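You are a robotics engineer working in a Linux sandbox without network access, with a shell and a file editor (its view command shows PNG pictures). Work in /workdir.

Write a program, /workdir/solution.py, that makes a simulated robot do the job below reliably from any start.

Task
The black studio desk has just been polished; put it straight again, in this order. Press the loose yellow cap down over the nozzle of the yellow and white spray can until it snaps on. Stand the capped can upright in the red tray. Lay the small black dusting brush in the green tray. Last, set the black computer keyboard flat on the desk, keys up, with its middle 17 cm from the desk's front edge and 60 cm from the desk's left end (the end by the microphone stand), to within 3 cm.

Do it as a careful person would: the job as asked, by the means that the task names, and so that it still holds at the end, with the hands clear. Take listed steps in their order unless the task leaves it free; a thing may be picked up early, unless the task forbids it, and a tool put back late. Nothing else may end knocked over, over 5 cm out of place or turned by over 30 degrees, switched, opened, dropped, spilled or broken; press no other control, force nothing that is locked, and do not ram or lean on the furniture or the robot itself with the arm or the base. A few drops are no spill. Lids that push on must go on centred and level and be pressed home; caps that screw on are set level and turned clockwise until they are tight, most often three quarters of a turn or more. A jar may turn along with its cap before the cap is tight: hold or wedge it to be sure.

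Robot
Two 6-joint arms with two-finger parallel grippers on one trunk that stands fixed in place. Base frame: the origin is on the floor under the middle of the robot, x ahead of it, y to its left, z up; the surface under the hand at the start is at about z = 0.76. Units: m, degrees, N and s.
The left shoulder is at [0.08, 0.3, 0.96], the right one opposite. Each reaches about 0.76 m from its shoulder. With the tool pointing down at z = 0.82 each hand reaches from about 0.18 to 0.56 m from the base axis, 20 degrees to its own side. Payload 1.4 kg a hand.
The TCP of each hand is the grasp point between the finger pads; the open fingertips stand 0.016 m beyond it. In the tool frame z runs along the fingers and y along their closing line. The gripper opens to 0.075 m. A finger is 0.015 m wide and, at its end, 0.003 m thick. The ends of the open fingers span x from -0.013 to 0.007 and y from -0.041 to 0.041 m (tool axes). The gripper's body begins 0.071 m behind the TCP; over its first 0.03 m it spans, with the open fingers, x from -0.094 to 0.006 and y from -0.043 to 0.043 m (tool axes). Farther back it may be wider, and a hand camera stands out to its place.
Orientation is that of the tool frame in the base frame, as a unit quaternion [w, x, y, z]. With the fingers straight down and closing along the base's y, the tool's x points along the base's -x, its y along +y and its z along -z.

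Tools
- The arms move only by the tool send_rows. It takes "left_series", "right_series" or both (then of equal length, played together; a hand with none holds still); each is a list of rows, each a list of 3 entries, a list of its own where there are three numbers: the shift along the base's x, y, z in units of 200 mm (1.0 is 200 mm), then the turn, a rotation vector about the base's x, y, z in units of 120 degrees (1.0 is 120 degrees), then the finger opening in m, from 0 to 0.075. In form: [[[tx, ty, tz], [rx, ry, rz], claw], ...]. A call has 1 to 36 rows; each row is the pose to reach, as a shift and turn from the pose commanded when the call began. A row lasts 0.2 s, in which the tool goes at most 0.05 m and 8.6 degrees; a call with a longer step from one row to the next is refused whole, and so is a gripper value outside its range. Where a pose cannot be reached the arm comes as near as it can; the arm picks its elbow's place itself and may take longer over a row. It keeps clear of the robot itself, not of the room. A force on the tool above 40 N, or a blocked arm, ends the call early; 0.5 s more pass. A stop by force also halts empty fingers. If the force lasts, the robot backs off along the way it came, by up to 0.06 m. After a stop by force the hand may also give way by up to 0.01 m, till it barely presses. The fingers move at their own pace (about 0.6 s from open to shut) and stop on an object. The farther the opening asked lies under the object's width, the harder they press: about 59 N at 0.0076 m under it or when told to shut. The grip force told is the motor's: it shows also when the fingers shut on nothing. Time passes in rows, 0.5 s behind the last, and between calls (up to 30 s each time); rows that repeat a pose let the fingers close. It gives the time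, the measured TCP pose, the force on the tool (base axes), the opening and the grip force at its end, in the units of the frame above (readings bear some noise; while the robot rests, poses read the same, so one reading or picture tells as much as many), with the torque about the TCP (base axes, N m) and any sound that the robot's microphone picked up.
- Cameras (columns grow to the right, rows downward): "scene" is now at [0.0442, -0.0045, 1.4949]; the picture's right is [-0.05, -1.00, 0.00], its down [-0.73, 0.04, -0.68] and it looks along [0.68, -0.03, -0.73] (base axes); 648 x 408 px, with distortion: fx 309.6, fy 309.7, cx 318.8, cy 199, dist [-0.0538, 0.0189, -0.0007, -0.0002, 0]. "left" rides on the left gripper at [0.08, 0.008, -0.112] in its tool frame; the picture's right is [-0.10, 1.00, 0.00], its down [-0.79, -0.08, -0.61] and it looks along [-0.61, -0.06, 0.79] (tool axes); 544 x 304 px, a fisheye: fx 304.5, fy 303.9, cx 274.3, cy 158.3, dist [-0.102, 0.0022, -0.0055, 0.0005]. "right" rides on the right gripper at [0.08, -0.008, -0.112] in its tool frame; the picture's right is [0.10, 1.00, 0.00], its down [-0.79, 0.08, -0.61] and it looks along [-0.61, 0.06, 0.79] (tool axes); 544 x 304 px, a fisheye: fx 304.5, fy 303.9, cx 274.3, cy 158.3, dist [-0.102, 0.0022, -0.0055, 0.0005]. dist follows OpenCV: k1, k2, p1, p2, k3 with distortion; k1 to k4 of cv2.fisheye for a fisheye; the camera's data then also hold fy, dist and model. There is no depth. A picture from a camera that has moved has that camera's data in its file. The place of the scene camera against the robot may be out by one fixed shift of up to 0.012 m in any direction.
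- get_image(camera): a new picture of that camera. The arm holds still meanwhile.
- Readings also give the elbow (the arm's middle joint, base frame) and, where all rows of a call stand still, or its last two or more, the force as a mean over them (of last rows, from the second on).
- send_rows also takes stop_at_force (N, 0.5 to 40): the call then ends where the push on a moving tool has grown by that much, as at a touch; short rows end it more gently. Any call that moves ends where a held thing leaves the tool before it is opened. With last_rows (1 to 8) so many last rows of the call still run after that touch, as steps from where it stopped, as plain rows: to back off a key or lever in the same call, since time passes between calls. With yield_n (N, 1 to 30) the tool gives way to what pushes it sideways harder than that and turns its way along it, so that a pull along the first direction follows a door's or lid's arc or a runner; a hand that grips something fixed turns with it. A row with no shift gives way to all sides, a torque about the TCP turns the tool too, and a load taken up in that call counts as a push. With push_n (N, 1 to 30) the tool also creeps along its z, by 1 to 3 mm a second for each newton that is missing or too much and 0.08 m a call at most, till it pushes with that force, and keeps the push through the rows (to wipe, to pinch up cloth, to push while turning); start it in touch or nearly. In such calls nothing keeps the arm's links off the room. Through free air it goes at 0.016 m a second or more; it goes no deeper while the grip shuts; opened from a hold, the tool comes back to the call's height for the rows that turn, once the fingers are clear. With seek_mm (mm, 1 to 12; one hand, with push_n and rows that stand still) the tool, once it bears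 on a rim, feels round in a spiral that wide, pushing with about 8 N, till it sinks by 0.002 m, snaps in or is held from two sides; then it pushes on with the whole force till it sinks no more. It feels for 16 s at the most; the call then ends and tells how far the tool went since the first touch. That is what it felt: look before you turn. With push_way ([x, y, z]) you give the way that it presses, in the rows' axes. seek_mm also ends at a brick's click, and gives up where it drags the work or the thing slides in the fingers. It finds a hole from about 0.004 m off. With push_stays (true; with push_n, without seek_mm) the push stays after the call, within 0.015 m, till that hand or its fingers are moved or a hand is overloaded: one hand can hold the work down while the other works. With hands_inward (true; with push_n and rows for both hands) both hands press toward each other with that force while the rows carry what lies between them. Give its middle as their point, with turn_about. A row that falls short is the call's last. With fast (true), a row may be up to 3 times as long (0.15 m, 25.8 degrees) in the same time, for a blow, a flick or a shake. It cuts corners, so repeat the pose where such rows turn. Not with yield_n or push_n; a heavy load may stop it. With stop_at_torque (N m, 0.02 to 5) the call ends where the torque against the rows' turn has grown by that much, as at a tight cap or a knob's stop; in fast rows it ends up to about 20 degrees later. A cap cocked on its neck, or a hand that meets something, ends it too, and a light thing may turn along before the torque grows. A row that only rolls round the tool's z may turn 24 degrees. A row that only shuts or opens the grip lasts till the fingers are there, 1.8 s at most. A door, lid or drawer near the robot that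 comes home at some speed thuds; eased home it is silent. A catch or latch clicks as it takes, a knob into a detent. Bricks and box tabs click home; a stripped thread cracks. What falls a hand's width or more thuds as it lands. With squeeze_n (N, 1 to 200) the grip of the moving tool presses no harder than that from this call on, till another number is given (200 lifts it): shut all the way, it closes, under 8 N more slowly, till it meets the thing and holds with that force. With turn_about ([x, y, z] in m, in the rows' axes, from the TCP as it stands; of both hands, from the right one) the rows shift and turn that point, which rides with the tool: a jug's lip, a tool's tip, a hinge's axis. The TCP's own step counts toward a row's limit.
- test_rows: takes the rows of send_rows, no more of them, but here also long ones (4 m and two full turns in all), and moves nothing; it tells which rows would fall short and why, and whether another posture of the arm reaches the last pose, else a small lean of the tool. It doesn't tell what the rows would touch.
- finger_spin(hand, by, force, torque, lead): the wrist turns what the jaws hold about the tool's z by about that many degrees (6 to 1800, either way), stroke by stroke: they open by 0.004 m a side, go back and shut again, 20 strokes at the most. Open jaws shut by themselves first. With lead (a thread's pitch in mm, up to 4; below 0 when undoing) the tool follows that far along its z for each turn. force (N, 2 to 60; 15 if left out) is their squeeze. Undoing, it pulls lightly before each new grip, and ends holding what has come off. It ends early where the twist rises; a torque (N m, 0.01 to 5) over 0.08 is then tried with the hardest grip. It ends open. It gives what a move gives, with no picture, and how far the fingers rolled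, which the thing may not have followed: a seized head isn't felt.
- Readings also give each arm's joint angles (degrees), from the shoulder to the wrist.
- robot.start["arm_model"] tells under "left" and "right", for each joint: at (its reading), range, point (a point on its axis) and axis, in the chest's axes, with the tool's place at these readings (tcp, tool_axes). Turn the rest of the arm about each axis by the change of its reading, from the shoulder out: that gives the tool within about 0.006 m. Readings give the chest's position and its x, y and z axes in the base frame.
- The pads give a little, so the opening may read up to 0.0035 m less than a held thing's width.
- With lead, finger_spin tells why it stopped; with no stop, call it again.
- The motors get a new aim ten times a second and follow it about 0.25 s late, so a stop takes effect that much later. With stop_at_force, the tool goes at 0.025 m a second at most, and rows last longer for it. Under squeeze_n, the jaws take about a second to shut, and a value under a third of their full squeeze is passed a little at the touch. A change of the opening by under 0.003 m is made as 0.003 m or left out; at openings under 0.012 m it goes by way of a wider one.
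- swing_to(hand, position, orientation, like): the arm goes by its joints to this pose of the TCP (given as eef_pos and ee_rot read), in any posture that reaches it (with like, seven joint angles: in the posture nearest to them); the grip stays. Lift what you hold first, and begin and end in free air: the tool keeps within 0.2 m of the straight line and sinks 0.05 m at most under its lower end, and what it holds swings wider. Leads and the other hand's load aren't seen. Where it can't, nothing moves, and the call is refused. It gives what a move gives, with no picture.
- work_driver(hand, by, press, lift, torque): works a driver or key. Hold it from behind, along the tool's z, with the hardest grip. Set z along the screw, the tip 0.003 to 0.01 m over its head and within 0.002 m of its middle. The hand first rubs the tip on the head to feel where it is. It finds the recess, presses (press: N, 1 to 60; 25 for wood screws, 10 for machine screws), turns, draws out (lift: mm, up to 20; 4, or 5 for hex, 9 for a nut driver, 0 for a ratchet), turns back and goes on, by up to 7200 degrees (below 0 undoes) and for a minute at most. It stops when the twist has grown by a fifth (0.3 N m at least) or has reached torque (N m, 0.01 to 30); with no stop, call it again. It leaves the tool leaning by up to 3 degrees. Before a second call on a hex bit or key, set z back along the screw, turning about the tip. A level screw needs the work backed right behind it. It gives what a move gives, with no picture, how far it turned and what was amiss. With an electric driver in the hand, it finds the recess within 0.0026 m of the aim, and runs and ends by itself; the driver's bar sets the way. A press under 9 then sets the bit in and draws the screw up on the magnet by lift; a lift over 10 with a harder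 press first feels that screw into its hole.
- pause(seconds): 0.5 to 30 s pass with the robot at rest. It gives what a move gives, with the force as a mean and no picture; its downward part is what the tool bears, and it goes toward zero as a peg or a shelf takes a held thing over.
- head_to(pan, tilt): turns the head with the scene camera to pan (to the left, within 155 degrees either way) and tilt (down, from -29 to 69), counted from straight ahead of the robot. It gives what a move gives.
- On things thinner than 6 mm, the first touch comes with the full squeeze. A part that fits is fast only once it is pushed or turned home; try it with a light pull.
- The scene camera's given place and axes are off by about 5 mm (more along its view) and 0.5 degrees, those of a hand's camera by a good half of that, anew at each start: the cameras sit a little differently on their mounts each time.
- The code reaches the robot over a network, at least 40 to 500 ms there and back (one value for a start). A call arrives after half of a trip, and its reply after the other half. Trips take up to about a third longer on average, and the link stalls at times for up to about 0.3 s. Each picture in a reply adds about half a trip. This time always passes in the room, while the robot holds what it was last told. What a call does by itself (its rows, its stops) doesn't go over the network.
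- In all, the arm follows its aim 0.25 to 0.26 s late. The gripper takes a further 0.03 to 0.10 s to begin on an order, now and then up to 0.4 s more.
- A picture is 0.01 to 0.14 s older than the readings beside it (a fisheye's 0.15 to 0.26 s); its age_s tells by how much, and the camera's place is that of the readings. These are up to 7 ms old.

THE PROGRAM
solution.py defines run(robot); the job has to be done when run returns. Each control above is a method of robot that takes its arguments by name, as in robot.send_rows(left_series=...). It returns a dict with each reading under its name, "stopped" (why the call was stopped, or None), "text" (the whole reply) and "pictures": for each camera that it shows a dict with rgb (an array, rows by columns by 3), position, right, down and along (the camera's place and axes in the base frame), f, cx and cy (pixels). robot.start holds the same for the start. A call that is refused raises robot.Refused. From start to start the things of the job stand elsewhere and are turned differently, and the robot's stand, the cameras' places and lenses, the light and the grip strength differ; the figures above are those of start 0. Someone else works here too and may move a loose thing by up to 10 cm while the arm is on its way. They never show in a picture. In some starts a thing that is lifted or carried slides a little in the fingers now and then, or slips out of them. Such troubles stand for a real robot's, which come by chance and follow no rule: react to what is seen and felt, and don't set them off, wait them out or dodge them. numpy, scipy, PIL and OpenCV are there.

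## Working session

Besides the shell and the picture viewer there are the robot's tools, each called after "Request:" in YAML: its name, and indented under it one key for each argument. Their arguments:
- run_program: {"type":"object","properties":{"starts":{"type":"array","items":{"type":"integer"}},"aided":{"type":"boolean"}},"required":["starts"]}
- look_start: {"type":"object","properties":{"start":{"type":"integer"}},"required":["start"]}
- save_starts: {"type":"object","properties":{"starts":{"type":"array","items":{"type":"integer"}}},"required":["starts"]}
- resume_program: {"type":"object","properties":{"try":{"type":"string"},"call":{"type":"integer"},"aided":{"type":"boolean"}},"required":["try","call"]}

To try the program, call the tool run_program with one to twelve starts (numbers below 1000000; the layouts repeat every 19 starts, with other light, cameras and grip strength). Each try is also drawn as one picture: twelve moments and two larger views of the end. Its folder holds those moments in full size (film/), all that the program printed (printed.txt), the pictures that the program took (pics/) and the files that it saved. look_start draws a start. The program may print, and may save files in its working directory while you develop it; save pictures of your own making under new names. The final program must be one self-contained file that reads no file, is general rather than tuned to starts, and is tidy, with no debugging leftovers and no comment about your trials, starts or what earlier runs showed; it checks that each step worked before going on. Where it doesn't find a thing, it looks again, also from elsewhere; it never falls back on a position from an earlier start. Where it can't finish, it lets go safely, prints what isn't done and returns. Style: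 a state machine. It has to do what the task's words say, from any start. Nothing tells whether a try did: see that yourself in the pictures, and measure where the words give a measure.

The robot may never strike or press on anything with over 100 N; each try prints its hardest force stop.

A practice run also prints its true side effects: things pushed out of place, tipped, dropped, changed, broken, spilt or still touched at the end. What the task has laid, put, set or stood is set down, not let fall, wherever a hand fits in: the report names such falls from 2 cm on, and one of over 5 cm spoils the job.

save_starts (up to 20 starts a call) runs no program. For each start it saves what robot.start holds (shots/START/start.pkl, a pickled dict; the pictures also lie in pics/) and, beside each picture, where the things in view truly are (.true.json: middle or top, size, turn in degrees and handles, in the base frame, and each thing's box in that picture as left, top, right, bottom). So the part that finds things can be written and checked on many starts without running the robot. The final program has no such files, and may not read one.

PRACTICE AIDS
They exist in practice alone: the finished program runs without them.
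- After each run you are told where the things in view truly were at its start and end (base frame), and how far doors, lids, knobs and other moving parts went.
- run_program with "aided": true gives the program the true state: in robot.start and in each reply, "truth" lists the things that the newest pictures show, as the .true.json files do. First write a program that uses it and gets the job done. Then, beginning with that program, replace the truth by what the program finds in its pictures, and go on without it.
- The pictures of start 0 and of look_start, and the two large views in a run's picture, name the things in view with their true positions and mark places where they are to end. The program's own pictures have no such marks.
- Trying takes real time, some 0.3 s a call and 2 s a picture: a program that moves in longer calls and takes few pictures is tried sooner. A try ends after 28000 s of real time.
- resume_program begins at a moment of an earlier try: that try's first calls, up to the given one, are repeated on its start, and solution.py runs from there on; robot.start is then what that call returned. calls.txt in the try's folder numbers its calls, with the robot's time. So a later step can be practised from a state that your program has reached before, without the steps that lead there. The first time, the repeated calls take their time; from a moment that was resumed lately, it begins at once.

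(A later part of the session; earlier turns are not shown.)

```bash
cd /workdir/dev; cat p1_geom.py p2_vision.py
```

```text
import collections
import contextlib
import functools
import itertools

import cv2
import numpy as np
from scipy.spatial.transform import Rotation

DESK_Z = 0.76
UP = np.array([0.0, 0.0, 1.0])


# ---------------------------------------------------------------- geometry

def unit(v):
    v = np.asarray(v, float)
    return v / (np.linalg.norm(v, axis=-1, keepdims=True) + 1e-12)


def turn(vector):
    """Rotation matrix of a rotation vector in radians."""
    return cv2.Rodrigues(np.asarray(vector, float))[0]


def turn_vector(matrix):
    return Rotation.from_matrix(matrix).as_rotvec()


def about_z(degrees):
    return turn(UP * np.radians(degrees))


def turn_onto(a, b):
    """Shortest rotation that takes direction a to direction b."""
    a, b = unit(a), unit(b)
    axis = np.cross(a, b)
    return turn(unit(axis) * np.arctan2(np.linalg.norm(axis), a @ b))


def wrap(degrees, period=360.0):
    return (degrees + period / 2) % period - period / 2


def heading(v):
    return float(np.degrees(np.arctan2(v[1], v[0])))


def level(degrees):
    """Horizontal unit vector with this heading."""
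    return about_z(degrees)[:, 0]


def tool_axes(yaw, pitch=0.0):
    """Fingers down, then swung up by pitch toward the heading yaw."""
    return about_z(yaw) @ turn([0.0, -np.radians(pitch), 0.0]) @ np.diag([-1.0, 1.0, -1.0])


class Pose:
    """A rigid placement: position p and axes R."""

    def __init__(self, p=(0, 0, 0), R=None):
        self.p = np.array(p, float)
        self.R = np.eye(3) if R is None else np.array(R, float)

    def __matmul__(self, other):
        return Pose(self.p + self.R @ other.p, self.R @ other.R)

    def inv(self):
        return Pose(-self.R.T @ self.p, self.R.T)

    def apply(self, points):
        return np.asarray(points, float) @ self.R.T + self.p

    def local(self, points):
        return (np.asarray(points, float) - self.p) @ self.R

    def shifted(self, by):
        return Pose(self.p + by, self.R)

    def nudged(self, delta):
        """Shifted by delta[:3] and turned by delta[3:] about its own origin, in base axes."""
        return Pose(self.p + delta[:3], turn(delta[3:]) @ self.R)

    def minus(self, other):
        return np.r_[self.p - other.p, turn_vector(self.R @ other.R.T)]

    @property
    def yaw(self):
        return heading(self.R[:, 0])

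    @property
    def tilt(self):
        return float(np.degrees(np.arccos(np.clip(self.R[2, 2], -1, 1))))


def on_desk(x, y, yaw=0.0):
    return Pose([x, y, DESK_Z], about_z(yaw))


def block(x, y, z):
    """Corners of the box with these coordinate ranges."""
    return np.array([[a, b, c] for a in x for b in y for c in z], float)


def skin(corners, spacing=0.012):
    """Points all over the faces of a solid with a box's eight corners."""
    corners = corners.reshape(2, 2, 2, 3)
    counts = [int(np.linalg.norm(np.diff(corners, axis=k), axis=-1).max() / spacing) + 2 for k in range(3)]
    a, b, c = [np.linspace([1, 0], [0, 1], n) for n in counts]
    outer = np.ones(counts, bool)
    outer[1:-1, 1:-1, 1:-1] = False
    return np.einsum("ia,jb,kc,abcd->ijkd", a, b, c, corners)[outer]


def lathe(profile, count=48):
    """Surface points of a solid of revolution, from (radius, height) pairs."""
    angle = np.linspace(0, 2 * np.pi, count, endpoint=False)
    return np.concatenate([np.c_[r * np.cos(angle), r * np.sin(angle), np.full(count, z)]
                           for r, z in profile])


class Kinematics:
    """One arm's joints, from the model that the robot tells at its start."""

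    def __init__(self, model, chest):
        keep = np.linalg.norm(model["axis"], axis=1) > 0.5
        self.keep = keep
        self.rest = np.array(model["at"])[keep]
        self.range = np.array(model["range"])[keep]
        self.points = np.array(model["point"])[keep] + chest
        self.axes = unit(np.array(model["axis"])[keep])
        self.tool = Pose(np.array(model["tcp"]) + chest,
                         Rotation.from_matrix(np.array(model["tool_axes"]).T).as_matrix())

    def forward(self, q):
        """The tool's pose, the joints' places and the Jacobian."""
        link, points, axes = Pose(), [], []
        for point, axis, angle in zip(self.points, self.axes, np.radians(q - self.rest)):
            points.append(link.apply(point))
            axes.append(link.R @ axis)
            R = turn(axis * angle)
            link = link @ Pose(point - R @ point, R)
        tool, points, axes = link @ self.tool, np.array(points), np.array(axes)
        return tool, points, np.vstack([np.cross(axes, tool.p - points).T, axes.T])

    def inverse(self, goal, q=None):
        """Joint angles that reach the pose, or None."""
        q = self.rest.copy() if q is None else np.array(q, float)
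        weight = np.array([1, 1, 1, 0.2, 0.2, 0.2])
        for _ in range(40):
            tool, _, jacobian = self.forward(q)
            error = goal.minus(tool) * weight
            if np.linalg.norm(error) < 5e-4:
                return q
            jacobian = jacobian * weight[:, None]
            step = np.degrees(np.linalg.solve(jacobian.T @ jacobian + 1e-4 * np.eye(6), jacobian.T @ error))
            q = np.clip(q + step * min(1.0, 25 / (np.abs(step).max() + 1e-9)), *self.range.T)
        return None

    def slack(self, goal):
        """Degrees that the tightest joint has left at the pose; negative if out of reach."""
        q = self.inverse(goal)
        if q is None:
            return -1.0
        return float(min((q - self.range[:, 0]).min(), (self.range[:, 1] - q).min(), (q[2] - 12) / 2))


# ---------------------------------------------------------------- pictures

class Movable:
    """Something whose pose a fit may change: near `prior`, within `spread` (m and radians)."""

    def __init__(self, pose, spread):
        self.pose = self.prior = pose
        self.spread = np.array(spread, float)


def spread(xy, z, tilt, yaw):
    return np.r_[xy, xy, z, np.radians([tilt, tilt, yaw])]


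FIXED = np.zeros(6)


def lens_pose(picture):
    axes = np.array([picture["right"], picture["down"], picture["along"]], float).T
    return Pose(picture["position"], Rotation.from_matrix(axes).as_matrix())


class View(Movable):
    """A picture. Its pose is that of the camera's carrier, on which the lens sits at `mount`;
    `told` is where the robot reads that carrier, and `free` is where the picture is of use."""

    def __init__(self, picture, mount=Pose()):
        self.mount = mount
        self.told = lens_pose(picture) @ mount.inv()
        super().__init__(self.told, FIXED)
        self.K = np.array([[picture["f"], 0, picture["cx"]],
                           [0, picture.get("fy", picture["f"]), picture["cy"]], [0, 0, 1.0]])
        self.dist = np.array(picture["dist"], float)
        self.fisheye = picture["model"] == "fisheye"
        self.rgb = np.asarray(picture["rgb"])[..., :3].astype(np.float32)
        self.free = np.zeros(self.rgb.shape[:2], np.float32)
        self.free[2:-2, 2:-2] = 1
        if self.fisheye:
            v, u = np.indices(self.free.shape)
            self.free[np.hypot(u - picture["cx"], v - picture["cy"]) > 0.88 * picture["f"]] = 0
        self.layers = {}

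    @property
    def lens(self):
        return self.pose @ self.mount

    def project(self, points):
        c, d = self.lens.local(points), self.dist
        if self.fisheye:
            r = np.hypot(c[..., 0], c[..., 1]) + 1e-12
            t = np.minimum(np.arctan2(r, c[..., 2]), 1.35)
            t2 = t * t
            k = t * (1 + t2 * (d[0] + t2 * (d[1] + t2 * (d[2] + t2 * d[3])))) / r
            x, y = c[..., 0] * k, c[..., 1] * k
        else:
            depth = np.maximum(c[..., 2], np.hypot(c[..., 0], c[..., 1]) / 1.9 + 1e-9)
            a, b = c[..., 0] / depth, c[..., 1] / depth
            r2 = a * a + b * b
            k = 1 + r2 * (d[0] + r2 * (d[1] + r2 * d[4]))
            x = a * k + 2 * d[2] * a * b + d[3] * (r2 + 2 * a * a)
            y = b * k + d[2] * (r2 + 2 * b * b) + 2 * d[3] * a * b
        return np.stack([self.K[0, 0] * x + self.K[0, 2], self.K[1, 1] * y + self.K[1, 2]], -1)

    def rays(self, pixels):
        pixels = np.asarray(pixels, float).reshape(-1, 1, 2)
        undistort = cv2.fisheye.undistortPoints if self.fisheye else cv2.undistortPoints
        flat = undistort(pixels, self.K, self.dist).reshape(-1, 2)
        return unit(np.c_[flat, np.ones(len(flat))]) @ self.lens.R.T

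    def at_height(self, pixels, z):
        rays, eye = self.rays(pixels), self.lens.p
        return eye + rays * ((z - eye[2]) / np.minimum(rays[:, 2], -1e-3))[:, None]

    def layer(self, name):
        """A one-channel picture in which things of one colour are bright."""
        if name not in self.layers:
            self.layers[name] = np.ascontiguousarray(LAYERS[name](*np.moveaxis(self.rgb, -1, 0)), np.float32)
        return self.layers[name]

    def paint_hull(self, mask, points, value, margin):
        """Fills the outline of a convex solid, widened by margin pixels."""
        ring = hull_points(points, self.lens.p)
        if ring is None:
            return
        ring = np.concatenate(np.linspace(ring, np.roll(ring, -1, 0), 6, axis=1))
        outline = [np.round(self.project(ring)).astype(np.int32)]
        cv2.fillPoly(mask, outline, value)
        if margin:
            cv2.polylines(mask, outline, True, value, 2 * margin)


def ratio(a, b):
    return 255 * a / (b + 25)


def shade(r, g, b):
    """Brightness on a scale on which equal contrasts are equal steps."""
    return 60 * np.log(0.3 * r + 0.59 * g + 0.11 * b + 8)


def colourful(r, g, b):
    most = np.maximum(np.maximum(r, g), b)
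    return ratio(most - np.minimum(np.minimum(r, g), b), most)


def busy(r, g, b):
    picture = shade(r, g, b)
    return cv2.GaussianBlur(np.abs(picture - cv2.GaussianBlur(picture, (0, 0), 1.5)), (0, 0), 2)


def rough(r, g, b):
    picture = cv2.GaussianBlur(shade(r, g, b), (0, 0), 0.8)
    return np.hypot(*np.gradient(picture))


def yellow(r, g, b):
    return np.maximum(np.minimum(r, 1.25 * g) * 0.3 + np.minimum(g, r) * 0.7 - b, 0)


LAYERS = {
    "shade": shade,
    "colourful": colourful,
    "busy": busy,
    "rough": rough,
    "plain": lambda r, g, b: shade(r, g, b) - 1.5 * np.maximum(colourful(r, g, b) - 60, 0),
    "white": lambda r, g, b: np.minimum(np.minimum(r, g), b),
    "pale": lambda r, g, b: np.minimum(r, g),
    "yellow": yellow,
    "tufts": lambda r, g, b: cv2.morphologyEx(yellow(r, g, b), cv2.MORPH_CLOSE, np.ones((1, 9))),
    "yellowish": lambda r, g, b: ratio(np.maximum(np.minimum(r, g) - b, 0), np.maximum(r, g)),
    "red": lambda r, g, b: ratio(np.maximum(r - np.maximum(g, b), 0), r + 25),
    "green": lambda r, g, b: ratio(np.maximum(g - 0.75 * r - 0.25 * b, 0), g + 25),
}


def sample(image, pixels):
    """Bilinear values of an image at an array of pixel positions; 0 outside it."""
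    flat = np.ascontiguousarray(pixels, np.float32).reshape(-1, 2)
    count = len(flat)
    flat = np.concatenate([flat, np.zeros((-count % 1024, 2), np.float32)]).reshape(-1, 1024, 2)
    values = cv2.remap(image, flat, None, cv2.INTER_LINEAR) if count else np.zeros((0, 1024) + image.shape[2:])
    return values.reshape((-1,) + image.shape[2:])[:count].reshape(pixels.shape[:-1] + image.shape[2:])


def hull_points(points, eye):
    """The points of a convex solid that form its outline as seen from eye, in order."""
    ahead = unit(points.mean(0) - eye)
    c = (points - eye) @ turn_onto(UP, ahead)
    if c[:, 2].min() < 1e-3:
        return None
    return points[cv2.convexHull((1000 * c[:, :2] / c[:, 2:]).astype(np.float32), returnPoints=False)[:, 0]]


# ---------------------------------------------------------------- edges and fitting

class Edge:
    """Points along an edge of a thing. In the named layer it is brighter, by `contrast` or more,
    on the side away from `outward`. It is not sought farther off than `reach`."""

    def __init__(self, points, tangents, outward, layer, contrast, weight=1.0, reach=0.06):
        self.points = points
        self.tangents = np.broadcast_to(tangents, points.shape)
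        self.outward = np.broadcast_to(outward, points.shape)
        self.layer, self.contrast, self.weight, self.reach = layer, contrast, weight, reach

    def only(self, keep):
        return Edge(self.points[keep], self.tangents[keep], self.outward[keep],
                    self.layer, self.contrast, self.weight, self.reach)

    def in_picture(self, view, pose):
        """The points in the base frame, their pixels and the outward normals there."""
        world = pose.apply(self.points)
        pixels = view.project(world)
        along = unit(view.project(world + 1e-4 * self.tangents @ pose.R.T) - pixels)
        normal = along[:, ::-1] * [1, -1]
        out = view.project(world + 1e-4 * self.outward @ pose.R.T) - pixels
        return world, pixels, normal * np.where((normal * out).sum(1) < 0, -1, 1)[:, None]


def line_edge(a, b, outward, *style, step=0.004, **more):
    a, b = np.array(a, float), np.array(b, float)
    count = max(2, int(np.linalg.norm(b - a) / step))
    return Edge(a + ((np.arange(count) + 0.5) / count)[:, None] * (b - a), unit(b - a), outward, *style, **more)


def arc_edge(radius, z, eye, outward, *style, half=62, **more):
    """The part of a ring round the z axis that faces the eye."""
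    angle = np.radians(heading(eye) + np.linspace(-half, half, 17))
    c, s = np.cos(angle), np.sin(angle)
    return Edge(np.c_[radius * c, radius * s, np.full_like(c, z)], np.c_[-s, c, 0 * c], outward, *style, **more)


def outline_edge(solid, eye, *style, count=80, **more):
    ring = hull_points(solid, eye)
    if ring is None:
        return Edge(np.zeros((0, 3)), UP, UP, *style, **more)
    ring = np.vstack([ring, ring[:1]])
    length = np.r_[0, np.cumsum(np.linalg.norm(np.diff(unit(ring - eye), axis=0), axis=1))]
    at = (np.arange(count) + 0.5) / count * length[-1]
    i = np.searchsorted(length, at) - 1
    part = (at - length[i]) / (length[i + 1] - length[i])
    points = ring[i] + part[:, None] * (ring[i + 1] - ring[i])
    return Edge(points, unit(ring[i + 1] - ring[i]), unit(points - solid.mean(0)), *style, **more)


class Thing(Movable):
    """A shape at a pose. After a fit, `seen` holds for each view the shares of its edges that
    were in sight and that lay on edges of the picture."""

    def __init__(self, shape, pose, spread=FIXED):
        super().__init__(pose, spread)
        self.shape = shape
        self.seen = {}

    def support(self, view):
        return self.seen.get(view, (0.0, 0.0))[1]

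    def in_sight(self, view):
        return self.seen.get(view, (0.0, 0.0))[0]


def sight_mask(view, thing, things):
    """Where in the picture neither the robot, nor a nearer thing, nor one of its colour hides this thing."""
    mask, eye = view.free.copy(), view.lens.p
    for other in things:
        if other is not thing and thing.pose.p[2] < other.pose.p[2] + 0.1:
            above = other.pose.p[2] > thing.pose.p[2] + 0.01 or other.shape.height > 3 * thing.shape.height
            margin = other.shape.reach + thing.shape.reach if above else 0.0
            alike = thing.shape.is_round and other.shape.is_round and abs(thing.pose.p[2] - other.pose.p[2]) < 0.1
            for part in other.shape.parts:
                part = other.pose.apply(part)
                nearer = np.hypot(*(part.mean(0) - eye)[:2]) < np.hypot(*(thing.pose.p - eye)[:2]) + min(margin, 0.1)
                if nearer or alike:
                    view.paint_hull(mask, part, 0, 2)
    return mask


def match_edge(view, pose, edge, mask, reach):
    """Seeks each point's edge within reach pixels along its normal."""
    world, pixels, normal = edge.in_picture(view, pose)
    steps = np.arange(-reach - 1.5, reach + 1.75, 0.5)
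    line = pixels[:, None] + steps[None, :, None] * normal[:, None]
    values, clear = sample(view.layer(edge.layer), line), sample(mask, line) > 0.99
    fall = values[:, :-4] - values[:, 4:]
    clear = clear[:, :-4] & clear[:, 4:]
    peak = (fall[:, 1:-1] >= fall[:, :-2]) & (fall[:, 1:-1] > fall[:, 2:]) & clear[:, 1:-1]
    places = steps[3:-3]
    merit = peak * np.sqrt(np.maximum(fall[:, 1:-1], 0)) * np.exp(-0.5 * (places / (1.2 * reach)) ** 2)
    best, rows = merit.argmax(1), np.arange(len(world))
    before, top, after = fall[rows, best], fall[rows, best + 1], fall[rows, best + 2]
    offset = places[best] + 0.25 * (before - after) / np.minimum(before - 2 * top + after, -1e-6)
    visible = clear[:, clear.shape[1] // 2]
    found = visible & (merit[rows, best] > 0) & (top > edge.contrast)
    strength = np.clip(top / (2.5 * edge.contrast), 0, 1) * found
    return world, pixels, normal, np.where(found, offset, 0.0), strength, visible


def edge_equations(view, thing, things, reach):
    """How a thing's edges miss the picture's, and how that changes as the thing or the view moves.
    Edges are sought within reach m."""
    mask, found, total, in_sight, on_edge = sight_mask(view, thing, things), [], 1e-9, 0, 0
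    scale = view.K[0, 0] / np.linalg.norm(thing.pose.apply(thing.shape.high * UP) - view.lens.p)
    for edge in thing.shape.edges(thing.pose.local(view.lens.p)):
        if not len(edge.points):
            continue
        span = int(np.clip(round(min(reach, edge.reach) * scale), 2, 45))
        world, pixels, normal, offset, strength, visible = match_edge(view, thing.pose, edge, mask, span)
        total, in_sight = total + len(world), in_sight + visible.sum()
        on_edge += ((strength > 0) & (np.abs(offset) < max(1.25, 0.001 * scale))).sum()
        slope = ((view.project(world[:, None] + 1e-4 * np.eye(3)) - pixels[:, None]) * normal[:, None]).sum(2) / 1e-4
        found.append(np.c_[slope, np.cross(world - thing.pose.p, slope), -slope, np.cross(slope, world - view.pose.p),
                           offset, strength * edge.weight, np.full(len(world), span)])
    thing.seen[view] = (in_sight / total, on_edge / max(in_sight, 1))
    return np.concatenate(found or [np.zeros((0, 15))])


def fit(views, things, scenery=(), reaches=(0.016, 0.011, 0.007, 0.004, 0.002, 0.001, 0.001)):
    """Moves the free poses of views and things until the things' edges lie on the pictures'.
    The scenery only hides them."""
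    movers = list(views) + list(things)
    slot = {m: slice(6 * i, 6 * i + 6) for i, m in enumerate(movers)}
    spreads = np.concatenate([m.spread for m in movers])
    free = spreads > 0
    for reach in reaches:
        table = [np.zeros((0, len(spreads) + 3))]
        for view, thing in itertools.product(views, things):
            equations = edge_equations(view, thing, [*things, *scenery], reach)
            rows = np.zeros((len(equations), len(spreads) + 3))
            rows[:, slot[thing]], rows[:, slot[view]], rows[:, -3:] = np.split(equations, [6, 12], axis=1)
            table.append(rows)
        table = np.concatenate(table)
        rows, (offsets, weights, pixels) = table[:, :-3][:, free], table[:, -3:].T
        away = np.concatenate([m.pose.minus(m.prior) for m in movers])[free]
        stiffness, step = 1 / spreads[free] ** 2, np.zeros(free.sum())
        for width in (1.0, 0.5, 0.3, 0.25, 0.25):
            w = weights / (0.7 + 0.25 * pixels) ** 2 / (1 + ((offsets - rows @ step) / (width * pixels)) ** 2) ** 1.5
            step = np.linalg.solve(rows.T @ (rows * w[:, None]) + np.diag(stiffness),
                                   rows.T @ (w * offsets) - stiffness * away)
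        delta = np.zeros(len(spreads))
        delta[free] = step
        for m in movers:
            m.pose = m.pose.nudged(delta[slot[m]])
```

```bash
cd /workdir/dev; cat p3_shapes.py p4_find.py
```

```text
# ---------------------------------------------------------------- the things' shapes

def lattice(x, y, z):
    return block(np.atleast_1d(x), np.atleast_1d(y), np.atleast_1d(z))


class Mark:
    """Places on a thing where a layer reads `full` when the thing is there and `none` when it
    is not; with `across`, the layer's fall over that vector at each place."""

    def __init__(self, layer, none, full, points, across=None):
        self.layer, self.none, self.full = layer, none, full
        self.points = points if across is None else points - np.array(across) / 2
        self.against = None if across is None else points + np.array(across) / 2


class Shape:
    """A convex solid whose origin is the middle of its underside. It is searched for by its
    marks, in steps of `step` m and `yaw_step` degrees, and found where the likeness reaches
    `sure`; a round shape is turned to face the eye along its x. Its edges then fix its pose."""
    is_round, is_black = False, False
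    step, yaw_step, sure = 0.003, 10.0, 0.8
    play = (0.005, 0.005, 4.0)  # how far, between two looks, it may shift, sink and tilt in the fingers
    marks = ()

    def __init__(self, solid):
        self.solid = solid
        self.parts = [solid]
        self.skin = solid[::3] if self.is_round else skin(solid, max(0.012, np.ptp(solid) / 10))
        self.low, self.high = solid.min(0), solid.max(0)
        self.reach = np.hypot(*solid[:, :2].T).max()

    def marks_from(self, eye):
        return self.marks

    def distance(self, points):
        """How far points, in the shape's own frame, lie outside it."""
        beyond = np.maximum(self.low - points, points - self.high)
        if self.is_round:
            beyond = np.c_[np.hypot(*points[:, :2].T) - self.reach, beyond[:, 2]]
        return np.linalg.norm(np.maximum(beyond, 0), axis=1) + np.minimum(beyond.max(1), 0)


def sides(x, y, z):
    """Points on the four sides of a rectangle, as (points, outward direction) pairs."""
    along = lambda half: np.linspace(-0.8, 0.8, int(np.clip(half / 0.005, 3, 10))) * half
    return ([(lattice(s * x, along(y), z), np.array([s, 0.0, 0.0])) for s in (-1, 1)]
            + [(lattice(along(x), s * y, z), np.array([0.0, s, 0.0])) for s in (-1, 1)])


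def rectangle_edges(x, y, z, corner, *style, **more):
    edges = []
    for s in (-1, 1):
        edges.append(line_edge((s * x, corner - y, z), (s * x, y - corner, z), (s, 0, 0), *style, **more))
        edges.append(line_edge((corner - x, s * y, z), (x - corner, s * y, z), (0, s, 0), *style, **more))
    return edges


def yellow_outline(solid, eye):
    """The cap's outline, less its top where that is seen so flatly that it shines white."""
    outline, top = outline_edge(solid, eye, "yellow", 12), solid[:, 2].max()
    grazing = eye[2] - top < 0.55 * np.hypot(*eye[:2])
    return outline.only(outline.points[:, 2] < top - 0.006) if grazing else outline


class Cap(Shape):
    """Fingers that close along its y flatten it to `width`."""
    is_round = True
    radius, top_radius, height, corner = 0.0279, 0.0275, 0.0517, 0.0036

    def __init__(self, width=1.0):
        arc = np.radians([0, 30, 60, 90])
        rounding = np.c_[self.top_radius - self.corner * (1 - np.cos(arc)),
                         self.height - self.corner * (1 - np.sin(arc))]
        super().__init__(lathe([(self.radius, 0.0), *rounding]) * [1, min(width / 2 / self.radius, 1), 1])
        r, h = self.radius, self.height
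        rim = np.array([[0, r, h / 2], [0, -r, h / 2], [0, r, h / 4], [0, -r, h / 4], [r, 0, 0], [-r, 0, h]])
        self.marks = [Mark("yellowish", 45, 85, lathe([(0.017, h / 2)], 8)),
                      Mark("yellowish", 10, 50, rim, 0.5 * rim * [1, 1, 0])]

    def edges(self, eye):
        return [yellow_outline(self.solid, eye)]


class Can(Shape):
    is_round = True
    radius, foot, band, shoulder, seat, height = 0.0278, 0.0024, 0.1543, 0.1609, 0.1645, 0.195

    def __init__(self):
        self.body = lathe([(self.radius, self.foot), (self.radius, self.shoulder)])
        super().__init__(np.vstack([self.body, lathe([(0.023, 0.172), (0.016, 0.184), (0.008, self.height)])]))
        flanks = lattice(0, (-self.radius, self.radius), (0.08, 0.11, 0.14))
        front = np.array([self.radius * level(a) for a in (-35, 0, 35)])
        self.marks = [Mark("pale", 0, 30, flanks, 0.6 * flanks * [0, 1, 0]),
                      Mark("pale", 85, 125, np.vstack([front + 0.11 * UP, front + 0.14 * UP])),
                      Mark("yellowish", 5, 35, front + 0.1485 * UP, -0.018 * UP)]

    def edges(self, eye):
        outline = outline_edge(self.body, eye, "pale", 10, count=120)
        return [outline.only(outline.points[:, 2] < self.shoulder - 0.002),
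                arc_edge(self.radius, self.band, eye, UP, "white", 20, weight=2.0)]


class CappedCan(Shape):
    is_round = True
    radius, height = Can.radius, Can.seat + Cap.height

    def __init__(self):
        self.can, self.top = Can(), Cap().solid + Can.seat * UP
        super().__init__(np.vstack([self.can.body, self.top]))
        self.marks = self.can.marks + [Mark("yellowish", 45, 85, lathe([(0.017, Can.seat + 0.024)], 8))]

    def edges(self, eye):
        cap = yellow_outline(self.top, eye)
        return self.can.edges(eye) + [cap.only(cap.points[:, 2] > Can.seat + 0.003)]


class Tray(Shape):
    """Its x runs along its length; length and width are the inner ones."""
    step = 0.004
    wall, height, floor = 0.0045, 0.0256, 0.003

    def __init__(self, length, width, colour):
        self.length, self.width, self.colour = length, width, colour
        x, y = length / 2 + self.wall, width / 2 + self.wall
        super().__init__(block((-x, x), (-y, y), (0, self.height)))
        self.parts = ([block((s * x, s * length / 2), (-y, y), (0, self.height)) for s in (-1, 1)]
                      + [block((-x, x), (s * y, s * width / 2), (0, self.height)) for s in (-1, 1)])
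        inside = lattice(np.linspace(-0.8, 0.8, 4) * x, np.linspace(-0.75, 0.75, 3) * y, 0.012)
        rim = sides(x + 0.002, y + 0.002, 0.012)
        self.marks = [Mark(colour, 25, 55, inside),
                      Mark(colour, 10, 45, np.vstack([p for p, _ in rim]),
                           np.vstack([0.028 * out + 0 * p for p, out in rim]))]

    def edges(self, eye):
        """The outline, less the foot of the long walls, where a label may be."""
        outline = outline_edge(self.solid, eye, self.colour, 10)
        return [outline.only((outline.points[:, 2] > 0.002) | (np.abs(outline.points[:, 1]) < self.width / 2))]

    def spare(self, points):
        """How far points, in the tray's own frame, keep inside its walls."""
        return float((np.array([self.length, self.width]) / 2 - np.abs(points[:, :2])).min())


class Brush(Shape):
    """Its x runs along its length; its even back is lighter than its flanks and its shadow."""
    is_black = True
    step, yaw_step = 0.002, 4.0
    length, width, height = 0.1, 0.028, 0.034
    back = (0.049, 0.013, height)
    play = (0.001, 0.0015, 1.5)

    def __init__(self):
        x, y = self.length / 2, self.width / 2
        super().__init__(block((-x, x), (-y, y), (0, self.height)))
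        spine = lattice(np.linspace(-0.038, 0.038, 7), 0, self.height)
        self.marks = [Mark("colourful", 85, 60, spine[::3]), Mark("shade", 310, 290, spine[::3]),
                      Mark("rough", 3.0, 1.5, spine)]

    def marks_from(self, eye):
        marks = list(self.marks)
        for points, out in sides(*self.back):
            contrast = (4, 26) if eye @ out > 0.25 * eye[2] else (0, 8)
            marks += [Mark("plain", *contrast, part, 0.006 * out) for part in np.array_split(points, 2 if out[1] else 1)]
        return marks

    def edges(self, eye):
        """Near by and end on, the tufts and the end above them; else, from above, the back."""
        if np.linalg.norm(eye) > 0.26 or abs(eye[0]) < abs(eye[1]) + 0.06:
            from_above = eye[2] > 0.8 * np.hypot(*eye[:2])
            return rectangle_edges(*self.back, 0.004, "plain", 3, step=0.003, reach=0.004) if from_above else []
        end = np.array([np.sign(eye[0]), 0, 0])
        edges = [line_edge(x * end + (0, -0.008, z), x * end + (0, 0.008, z), out, layer, 5, step=0.0016, weight=2.0, reach=0.012)
                 for x, z, out, layer in ((0.049, 0.033, end, "shade"), (0.0465, 0.015, UP, "tufts"), (0.0428, 0, end, "tufts"))]
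        return edges + [line_edge(0.0405 * end + (0, y, 0), 0.0405 * end + (0, y, 0.005), (0, y, 0), "tufts", 4,
                                  step=0.0008, weight=2.0, reach=0.012) for y in (-0.0091, 0.0091)]


class Keyboard(Shape):
    """Its y runs along its length; `plate` is the height of its body, `height` that of its keys."""
    is_black = True
    step, yaw_step = 0.004, 2.0
    depth, length, plate, height = 0.142, 0.442, 0.016, 0.029

    def __init__(self):
        x, y = self.depth / 2, self.length / 2
        super().__init__(block((-x, x), (-y, y), (0, self.height)))
        keys = lattice((-0.04, 0, 0.04), np.linspace(-0.195, 0.195, 9), self.plate)
        self.marks = [Mark("busy", 2, 4.5, keys)]
        self.marks += [Mark("busy", 4.5, 2.5, lattice((-0.03, 0, 0.03), end * (y + 0.025), self.plate)) for end in (-1, 1)]
        self.marks += [Mark("shade", -4, 10, points, 0.012 * out) for points, out in sides(x, y, self.plate)]

    def edges(self, eye):
        return rectangle_edges(self.depth / 2, self.length / 2, self.plate, 0.01, "shade", 4, step=0.008, reach=0.011)


class Desk(Shape):
    """Its origin is the top's front left corner: the top lies toward +x and -y."""
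    is_black = True
    yaw_step, sure = 0.5, 0.7
    height = 0.0

    def __init__(self):
        super().__init__(block((0, 0.4), (-1.3, 0), (-0.02, 0)))
        self.parts = []
        end = lattice(np.linspace(0.02, 0.2, 10), 0, 0)
        self.marks = [Mark("shade", 0, 15, lattice(0, np.linspace(-1.2, -0.1, 30), 0), (-0.008, 0, 0)),
                      Mark("shade", 0, -25, end, (0, 0.016, 0)),
                      Mark("shade", 305, 280, lattice((0.05, 0.1, 0.15, 0.2), (-0.02, -0.04, -0.07, -0.1), 0))]

    def edges(self, eye):
        return [line_edge((0, -1.3, 0), (0, -0.05, 0), (-1, 0, 0), "shade", 6, step=0.015),
                line_edge((0.01, 0, 0), (0.22, 0, 0), (0, -1, 0), "shade", 12, step=0.008)]


# ---------------------------------------------------------------- searching a picture

class Match:
    """How like a shape the picture is at a pose (0 to 1), and what share of it is in sight."""

    def __init__(self, pose, likeness, in_sight):
        self.pose, self.likeness, self.in_sight = pose, float(likeness), float(in_sight)
        self.merit = self.likeness * min(1.0, 0.6 + self.in_sight)


def search(view, shape, mask, middle, reach, yaws):
    """The best match among upright poses within reach (along x and y) of the middle."""
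    reach = np.broadcast_to(reach, 2)
    tiles = np.ceil(reach / max(0.09, np.ptp(shape.solid[:, 1]))).astype(int)
    x, y = [(np.arange(n) * 2 + 1 - n) * r / n for n, r in zip(tiles, reach)]
    return max((search_tile(view, shape, mask, middle + offset, reach / tiles, yaws) for offset in lattice(x, y, 0)),
               key=lambda match: match.merit)


def search_tile(view, shape, mask, middle, reach, yaws):
    step, eye = shape.step, view.lens.p - middle
    nx, ny = np.ceil(reach / step).astype(int)
    rim = int((shape.reach + 0.03) / step)
    ground = np.stack(np.meshgrid(np.arange(-nx - rim, nx + rim + 1), np.arange(-ny - rim, ny + rim + 1), [0],
                                  indexing="ij"), -1)[:, :, 0] * step + middle
    plans = {}

    def read(layer, point):
        """The layer, and whether it is in sight, where this point lies at each of the poses."""
        key = (layer, round(point[2], 4))
        if key not in plans:
            pixels = view.project(ground + point[2] * UP)
            plans[key] = sample(view.layer(layer), pixels), (sample(mask, pixels) > 0.99).astype(np.float32)
        i, j = np.round(point[:2] / step).astype(int) + rim
        return [plan[i:i + 2 * nx + 1, j:j + 2 * ny + 1] for plan in plans[key]]

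    best = (-1.0, None)
    for yaw in [heading(eye)] if shape.is_round else yaws:
        axes, likeness, in_sight = about_z(yaw), 1.0, 0.0
        marks = shape.marks_from(eye @ axes)
        for mark in marks:
            total = seen = 0.0
            for k, point in enumerate(mark.points @ axes.T):
                value, clear = read(mark.layer, point)
                if mark.against is not None:
                    other, also = read(mark.layer, axes @ mark.against[k])
                    value, clear = value - other, clear * also
                total = total + clear * np.clip((value - mark.none) / (mark.full - mark.none), 0, 1)
                seen = seen + clear
            doubt = 0.25 * (len(mark.points) - seen)
            likeness = likeness * (0.03 + 0.97 * (total + 0.7 * doubt) / (seen + doubt))
            in_sight = in_sight + seen / len(mark.points) / len(marks)
        likeness = likeness ** (1 / len(marks))
        merit = cv2.GaussianBlur(likeness * np.minimum(1, 0.6 + in_sight), (0, 0), 0.6)
        i, j = np.unravel_index(merit.argmax(), merit.shape)
        if merit[i, j] > best[0]:
            best = (merit[i, j], Match(Pose(ground[i + rim, j + rim], axes), likeness[i, j], in_sight[i, j]))
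    return best[1]
```

```bash
cd /workdir/dev; cat p5_body.py p6_room.py p7_arm.py
```

```text
# ---------------------------------------------------------------- the robot's own shape

FINGER = [(0.016, -0.013, 0.003), (-0.012, -0.026, 0.008), (-0.031, -0.046, 0.014),
          (-0.050, -0.094, 0.023), (-0.071, -0.094, 0.025)]  # sections: z, least x, thickness
PALM = block((-0.094, 0.009), (-0.045, 0.045), (-0.101, -0.061))
WRIST = block((-0.075, -0.013), (-0.031, 0.031), (-0.21, -0.101))
WRIST_MOTOR = block((-0.135, -0.075), (-0.031, 0.031), (-0.21, -0.145))
WRIST_HINGE = block((-0.08, -0.008), (-0.045, 0.045), (-0.28, -0.21))
BRACKET = block((-0.013, 0.07), (-0.014, 0.014), (-0.136, -0.118))
HAND_CAMERA = block((0.066, 0.102), (-0.024, 0.024), (-0.138, -0.1))


def finger_solids(opening):
    sections = [block((x, 0.007), (opening / 2, opening / 2 + thick), (z,)) for z, x, thick in FINGER]
    return [np.vstack(pair) * [1, side, 1] for side in (-1, 1) for pair in zip(sections, sections[1:])]


def hand_solids(opening):
    return finger_solids(opening) + [PALM, WRIST, WRIST_MOTOR, WRIST_HINGE, BRACKET, HAND_CAMERA]


@functools.lru_cache(maxsize=None)
def hand_skin(opening):
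    return np.vstack([skin(solid) for solid in hand_solids(opening)])


def link_solids(joints):
    """Hulls round an arm's links, from the places of its joints."""
    ball = lathe([(0.035, -0.055), (0.065, 0.0), (0.035, 0.055)], 8)
    lifted = [0.6 * joints[2] + 0.4 * joints[3] + 0.045 * UP + ball]
    return ([np.vstack([a + ball, b + ball]) for a, b in zip(joints[:2], joints[1:3])]
            + [np.vstack([joints[2] + ball, joints[3] + 0.75 * ball] + lifted),
               np.vstack([joints[3] + 0.7 * ball, joints[4] + 0.7 * ball])])


# ---------------------------------------------------------------- what is known of the room

EQUIPMENT = [Shape(block((0.39, 0.9), (-2.0, 0.3), (0, 0.8))),  # in the desk's frame: the shelf,
             Shape(block((0.22, 0.9), (-2.0, -1.35), (0, 0.21))),  # the instruments on the right,
             Shape(block((-0.1, 0.9), (0.03, 0.5), (-0.7, 0.8)))]  # the microphone stand


class Trouble(Exception):
    """A step did not go as it should."""


class Room:
    """The desk and the job's things, by name, where the pictures last showed them."""

    def __init__(self):
        self.things = {}

    def __getitem__(self, name):
        if name not in self.things:
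            raise Trouble(f"the {name} is not to be seen")
        return self.things[name]

    def __contains__(self, name):
        return name in self.things

    @property
    def small(self):
        return [name for name in self.things if name not in ("desk", "keyboard")]

    def find(self, name, shape, views, middle, reach, turn_range=90.0):
        """Searches the pictures, less the other things, for a shape that stands on the desk.
        What is not found is forgotten."""
        self.things.pop(name, None)
        yaws, matches = np.arange(-turn_range, turn_range, shape.yaw_step), []
        for view in views:
            mask = view.free.copy()
            for other in self.things.values():
                for part in () if isinstance(other.shape, Tray) else other.shape.parts:
                    view.paint_hull(mask, other.pose.apply(part), 0, 1)
            matches.append(search(view, shape, mask, np.r_[middle[:2], DESK_Z], reach, yaws))
        best = max(matches, key=lambda match: match.merit)
        if best.merit >= shape.sure:
            self.things[name] = Thing(shape, best.pose)
        return name in self

    def line_up(self, view):
        """Brings a hand's picture of unknown error roughly onto the coloured things."""
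        coloured = [Thing(thing.shape, thing.pose) for thing in self.things.values() if not thing.shape.is_black]
        fit([view], coloured, reaches=(0.045, 0.032, 0.022, 0.015, 0.01, 0.006))

    def refine(self, views, names, held=None, loose=0.0015):
        """Fits the cameras and the named things to the pictures."""
        for name in names:
            thing = self[name]
            yaw = 0.0 if thing.shape.is_round else min(4.0, np.degrees(0.7 * loose / thing.shape.reach))
            thing.prior, thing.seen = thing.pose, {}
            thing.spread = spread(*thing.shape.play, yaw) if name == held else spread(loose, 0.0, 0.0, yaw)
        fit(views, [self[name] for name in names], [thing for name, thing in self.things.items() if name not in names])

    def shows(self, name, views):
        """Whether the pictures of the last fit show the thing where it is thought to be."""
        thing = self[name]
        return any(thing.in_sight(view) > 0.25 and thing.support(view) > (0.75 if thing.shape.is_black else 0.6)
                   for view in views)

    def lacks(self, name, views):
        """Whether they show its place plainly, and empty."""
        thing = self[name]
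        return not self.shows(name, views) and any(thing.in_sight(view) > 0.8 and thing.support(view) < 0.4
                                                   for view in views)

    def clearance(self, points, ignore=()):
        """How far the points keep from the job's things and from the equipment on the desk."""
        nearest = 1.0
        for name, thing in self.things.items():
            for shape in () if name in ignore else EQUIPMENT if name == "desk" else [thing.shape]:
                nearest = min(nearest, shape.distance(thing.pose.local(points)).min())
        return float(nearest)


# ---------------------------------------------------------------- the robot

STIFFNESS = np.array([80.0, 80.0, 80.0, 10.0, 10.0, 10.0])  # of the joints, N m per radian
FRICTION = np.array([0.12, 0.2, 0.15, 0.12, 0.1, 0.08])  # degrees by which the joints trail, as a first guess
MOST_DRIFT = np.array([1.5, 3.0, 3.0, 3.0, 2.0, 2.0])  # degrees that may be made up for in free air
OPEN = 0.075


class Link:
    """The robot's controls and its newest readings."""

    def __init__(self, robot):
        self.robot = robot
        self.readings = robot.start
        self.heard_snap = False

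    def call(self, control, **arguments):
        try:
            reply = getattr(self.robot, control)(**arguments)
        except self.robot.Refused as refusal:
            raise Trouble(f"{control} was refused: {refusal}") from refusal
        if "left_eef_pos" in reply:
            self.readings = reply
        self.heard_snap |= any(row.startswith("heard") and "snap" in row for row in reply["text"].splitlines())
        return reply

    def picture(self, camera):
        return self.call("get_image", camera=camera)["pictures"][camera]


class Arm:
    """One arm. Poses are true ones: `error` leads from the tool as read to the tool as seen.
    The joints are soft, so commands lead the wanted angles by `drift`, by the friction in each
    joint's `way`, and by what it takes to exert `force`."""

    def __init__(self, link, side):
        start = link.readings
        self.link, self.side = link, side
        self.kinematics = Kinematics(start["arm_model"][side], np.array(start["chest position"]))
        self.base = self.kinematics.points[0] * [1, 1, 0]
        self.mount = self.reading.inv() @ lens_pose(start["pictures"][side])
        self.error, self.usual_error = Pose(), None
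        self.command = self.aim = self.reading
        self.claw = OPEN
        self.drift, self.way, self.force = np.zeros(6), np.zeros(6), np.zeros(3)
        self.friction = FRICTION.copy()

    def read(self, name):
        return self.link.readings[f"{self.side}_{name}"]

    @property
    def reading(self):
        w, x, y, z = self.read("ee_rot")
        return Pose(self.read("eef_pos"), Rotation.from_quat([x, y, z, w]).as_matrix())

    @property
    def pose(self):
        return self.reading @ self.error

    @property
    def joints(self):
        return np.array(self.read("joint angles"))[self.kinematics.keep]

    @property
    def width(self):
        return self.read("grip_width")

    def solve(self, pose, near=None):
        return self.kinematics.inverse(pose @ self.error.inv(), near)

    def slack(self, pose):
        return self.kinematics.slack(pose @ self.error.inv())

    def raised(self, pose, z, drawn_in=0.0):
        """The pose at no less than this height, drawn toward the arm's base till it is in reach."""
        pose, inward = pose.shifted(max(z - pose.p[2], 0.0) * UP), -level(self.bearing(pose.p))
        spare = max(np.hypot(*(pose.p - self.base)[:2]) - 0.26, 0.0)
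        for shift in np.arange(min(drawn_in, spare), spare, 0.015):
            if self.slack(pose.shifted(shift * inward)) > 2:
                return pose.shifted(shift * inward)
        return pose.shifted(spare * inward)

    def polar(self, bearing, radius, z, pitch=0.0):
        return Pose(self.base + radius * level(bearing) + z * UP, tool_axes(bearing, pitch))

    def bearing(self, point):
        return heading(point - self.base)

    def sweep(self, start, goal, step=7.0):
        """Poses on the way between two poses that is straight in the joints; None if there is none."""
        a, b = self.solve(start), self.solve(goal)
        if a is None or b is None:
            return None
        count = int(np.abs(b - a).max() / step) + 1
        return [self.kinematics.forward(q)[0] @ self.error for q in np.linspace(a, b, count + 1)[1:-1]] + [goal]

    def give(self, jacobian, force):
        """The angles by which the joints give while the tool exerts this force."""
        return np.degrees(jacobian[:3].T @ force / STIFFNESS)

    def commands(self, poses, force):
        """What to command so that the tool passes the poses while its force changes to `force`."""
        q, commands = self.joints, []
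        for pose, exerted in zip(poses, np.linspace(self.force, force, len(poses) + 1)[1:]):
            wanted = self.solve(pose, q)
            if wanted is None:
                raise Trouble(f"the {self.side} arm cannot reach")
            self.way = np.where(np.abs(wanted - q) > 0.04, np.sign(wanted - q), self.way)
            q = wanted
            tool, _, jacobian = self.kinematics.forward(q)
            lead = self.drift + self.way * self.friction + self.give(jacobian, exerted)
            commands.append((pose @ self.error.inv()).nudged(self.kinematics.forward(q + lead)[0].minus(tool)))
        return commands

    def rows(self, commands):
        return {self.side + "_series": [[(d[:3] / 0.2).tolist(), (np.degrees(d[3:]) / 120).tolist(), self.claw]
                                        for d in (command.minus(self.command) for command in commands)]}

    def can_follow(self, poses):
        """Asks the robot, which knows its own body, whether the poses are in reach."""
        poses = poses[::-(len(poses) // 36 + 1)][::-1]
        try:
            reply = self.link.call("test_rows", **self.rows([pose @ self.error.inv() for pose in poses]))
        except Trouble:
            return False
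        return "fall short" not in reply["text"]

    def send(self, commands, **options):
        """Plays commands, in steps that a row can take."""
        steps = []
        for command in commands:
            steps += line(steps[-1] if steps else self.command, command, 0.048, 8.3)
        for first in range(0, len(steps), 36):
            batch = steps[first:first + 36]
            reply = self.link.call("send_rows", **self.rows(batch), **options)
            self.command = batch[-1]
            if reply["stopped"] or "out of reach" in reply["text"]:
                self.command, self.aim, self.drift, self.force = self.reading, self.pose, np.zeros(6), np.zeros(3)
                raise Trouble(f"the {self.side} arm stopped: {reply['stopped'] or 'out of reach'}")

    def follow(self, poses, force=None, free=True):
        """Moves through the poses. In free air, what is missed at the end is made up for from then on."""
        force = self.force if force is None else np.array(force, float)
        way, joints = self.way, self.joints
        commands = self.commands(poses, force)
        self.aim, self.force = poses[-1], force
        self.send(commands + commands[-1:])
        if free:
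            short = self.in_joints(self.missed)
            turned_back = (way * self.way < 0) & (np.abs(self.joints - joints).max() < 5)
            friction = np.clip(self.friction + 0.4 * short * self.way * turned_back, 0, 4 * FRICTION)
            self.drift = np.clip(self.drift + 0.9 * short - (friction - self.friction) * self.way, -MOST_DRIFT, MOST_DRIFT)
            self.friction = friction

    @property
    def missed(self):
        return self.aim.minus(self.pose)

    def in_joints(self, delta):
        jacobian = self.kinematics.forward(self.joints)[2]
        return np.degrees(np.linalg.solve(jacobian.T @ jacobian + 1e-5 * np.eye(6), jacobian.T @ delta))

    def move(self, goal, step=0.025, **how):
        self.follow(line(self.aim, goal, step), **how)

    def settle(self, goal, within=0.0015, step=0.02, force=None):
        """Moves to the goal in free air, and on until the readings show it there."""
        for _ in range(5):
            self.move(goal, step, force=force)
            if np.linalg.norm(self.missed * [1, 1, 0.6, 0.1, 0.1, 0.1]) < within:
                return
        if np.linalg.norm(self.missed[:3]) > 0.006:
            raise Trouble(f"the {self.side} hand is held up")

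    def bear_on(self, way):
        """In touch with something: returns the force along `way` that would undo the present lag,
        and makes up for the part of the miss that this force does not explain."""
        jacobian = self.kinematics.forward(self.joints)[2]
        per_newton = jacobian @ np.radians(self.give(jacobian, way))
        lacking = (self.missed[:3] @ way) / (per_newton[:3] @ way)
        self.drift = self.drift + 0.6 * self.in_joints(self.missed - lacking * per_newton)
        return lacking

    def grip(self, opening, rows=5, **options):
        self.claw = opening
        self.send([self.command] * rows, **options)

    def view(self):
        """A picture of the hand's camera, placed by what is known of the hand's error."""
        view = View(self.link.picture(self.side), self.mount)
        view.pose = view.told @ self.error
        view.prior = view.told @ (self.usual_error or Pose())
        view.spread = spread(0.004, 0.003, 1.2, 1.2) if self.usual_error else spread(0.005, 0.005, 4.0, 4.0)
        for solid in finger_solids(self.width) + [PALM]:
            view.paint_hull(view.free, view.pose.apply(solid), 0, 6)
        return view

    def learn(self, view):
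        error = view.told.inv() @ view.pose
        self.aim, self.error = self.aim @ self.error.inv() @ error, error
        usual = self.usual_error or error
        self.usual_error = usual.nudged(0.25 * error.minus(usual))

    def solids(self):
        return ([self.pose.apply(solid) for solid in hand_solids(self.width)]
                + link_solids(self.kinematics.forward(self.joints)[1]))


class Head:
    """The scene camera. For each direction, `errors` lead from its pose as told to its pose as fitted."""

    def __init__(self, link, arms):
        self.link, self.arms = link, arms
        self.errors, self.direction = {}, None

    def view(self, direction):
        if direction != self.direction:
            self.link.call("head_to", pan=direction[0], tilt=direction[1])
            self.direction = direction
        view = View(self.link.picture("scene"))
        view.pose = view.prior = view.told @ self.errors.get(direction, Pose())
        view.spread = spread(0.002, 0.002, 0.15, 0.15) if direction in self.errors else spread(0.012, 0.008, 0.7, 0.6)
        for arm in self.arms:
            for solid in arm.solids():
                view.paint_hull(view.free, solid, 0, 3)
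        return view

    def learn(self, view):
        self.errors[self.direction] = view.told.inv() @ view.pose


def line(start, goal, step=0.025, turn_step=6.0):
    """Poses on the straight way from the start, which is left out, to the goal."""
    delta = goal.minus(start)
    count = int(max(np.linalg.norm(delta[:3]) / step, np.degrees(np.linalg.norm(delta[3:])) / turn_step)) + 1
    return [start.nudged(delta * k / count) for k in range(1, count + 1)]
```

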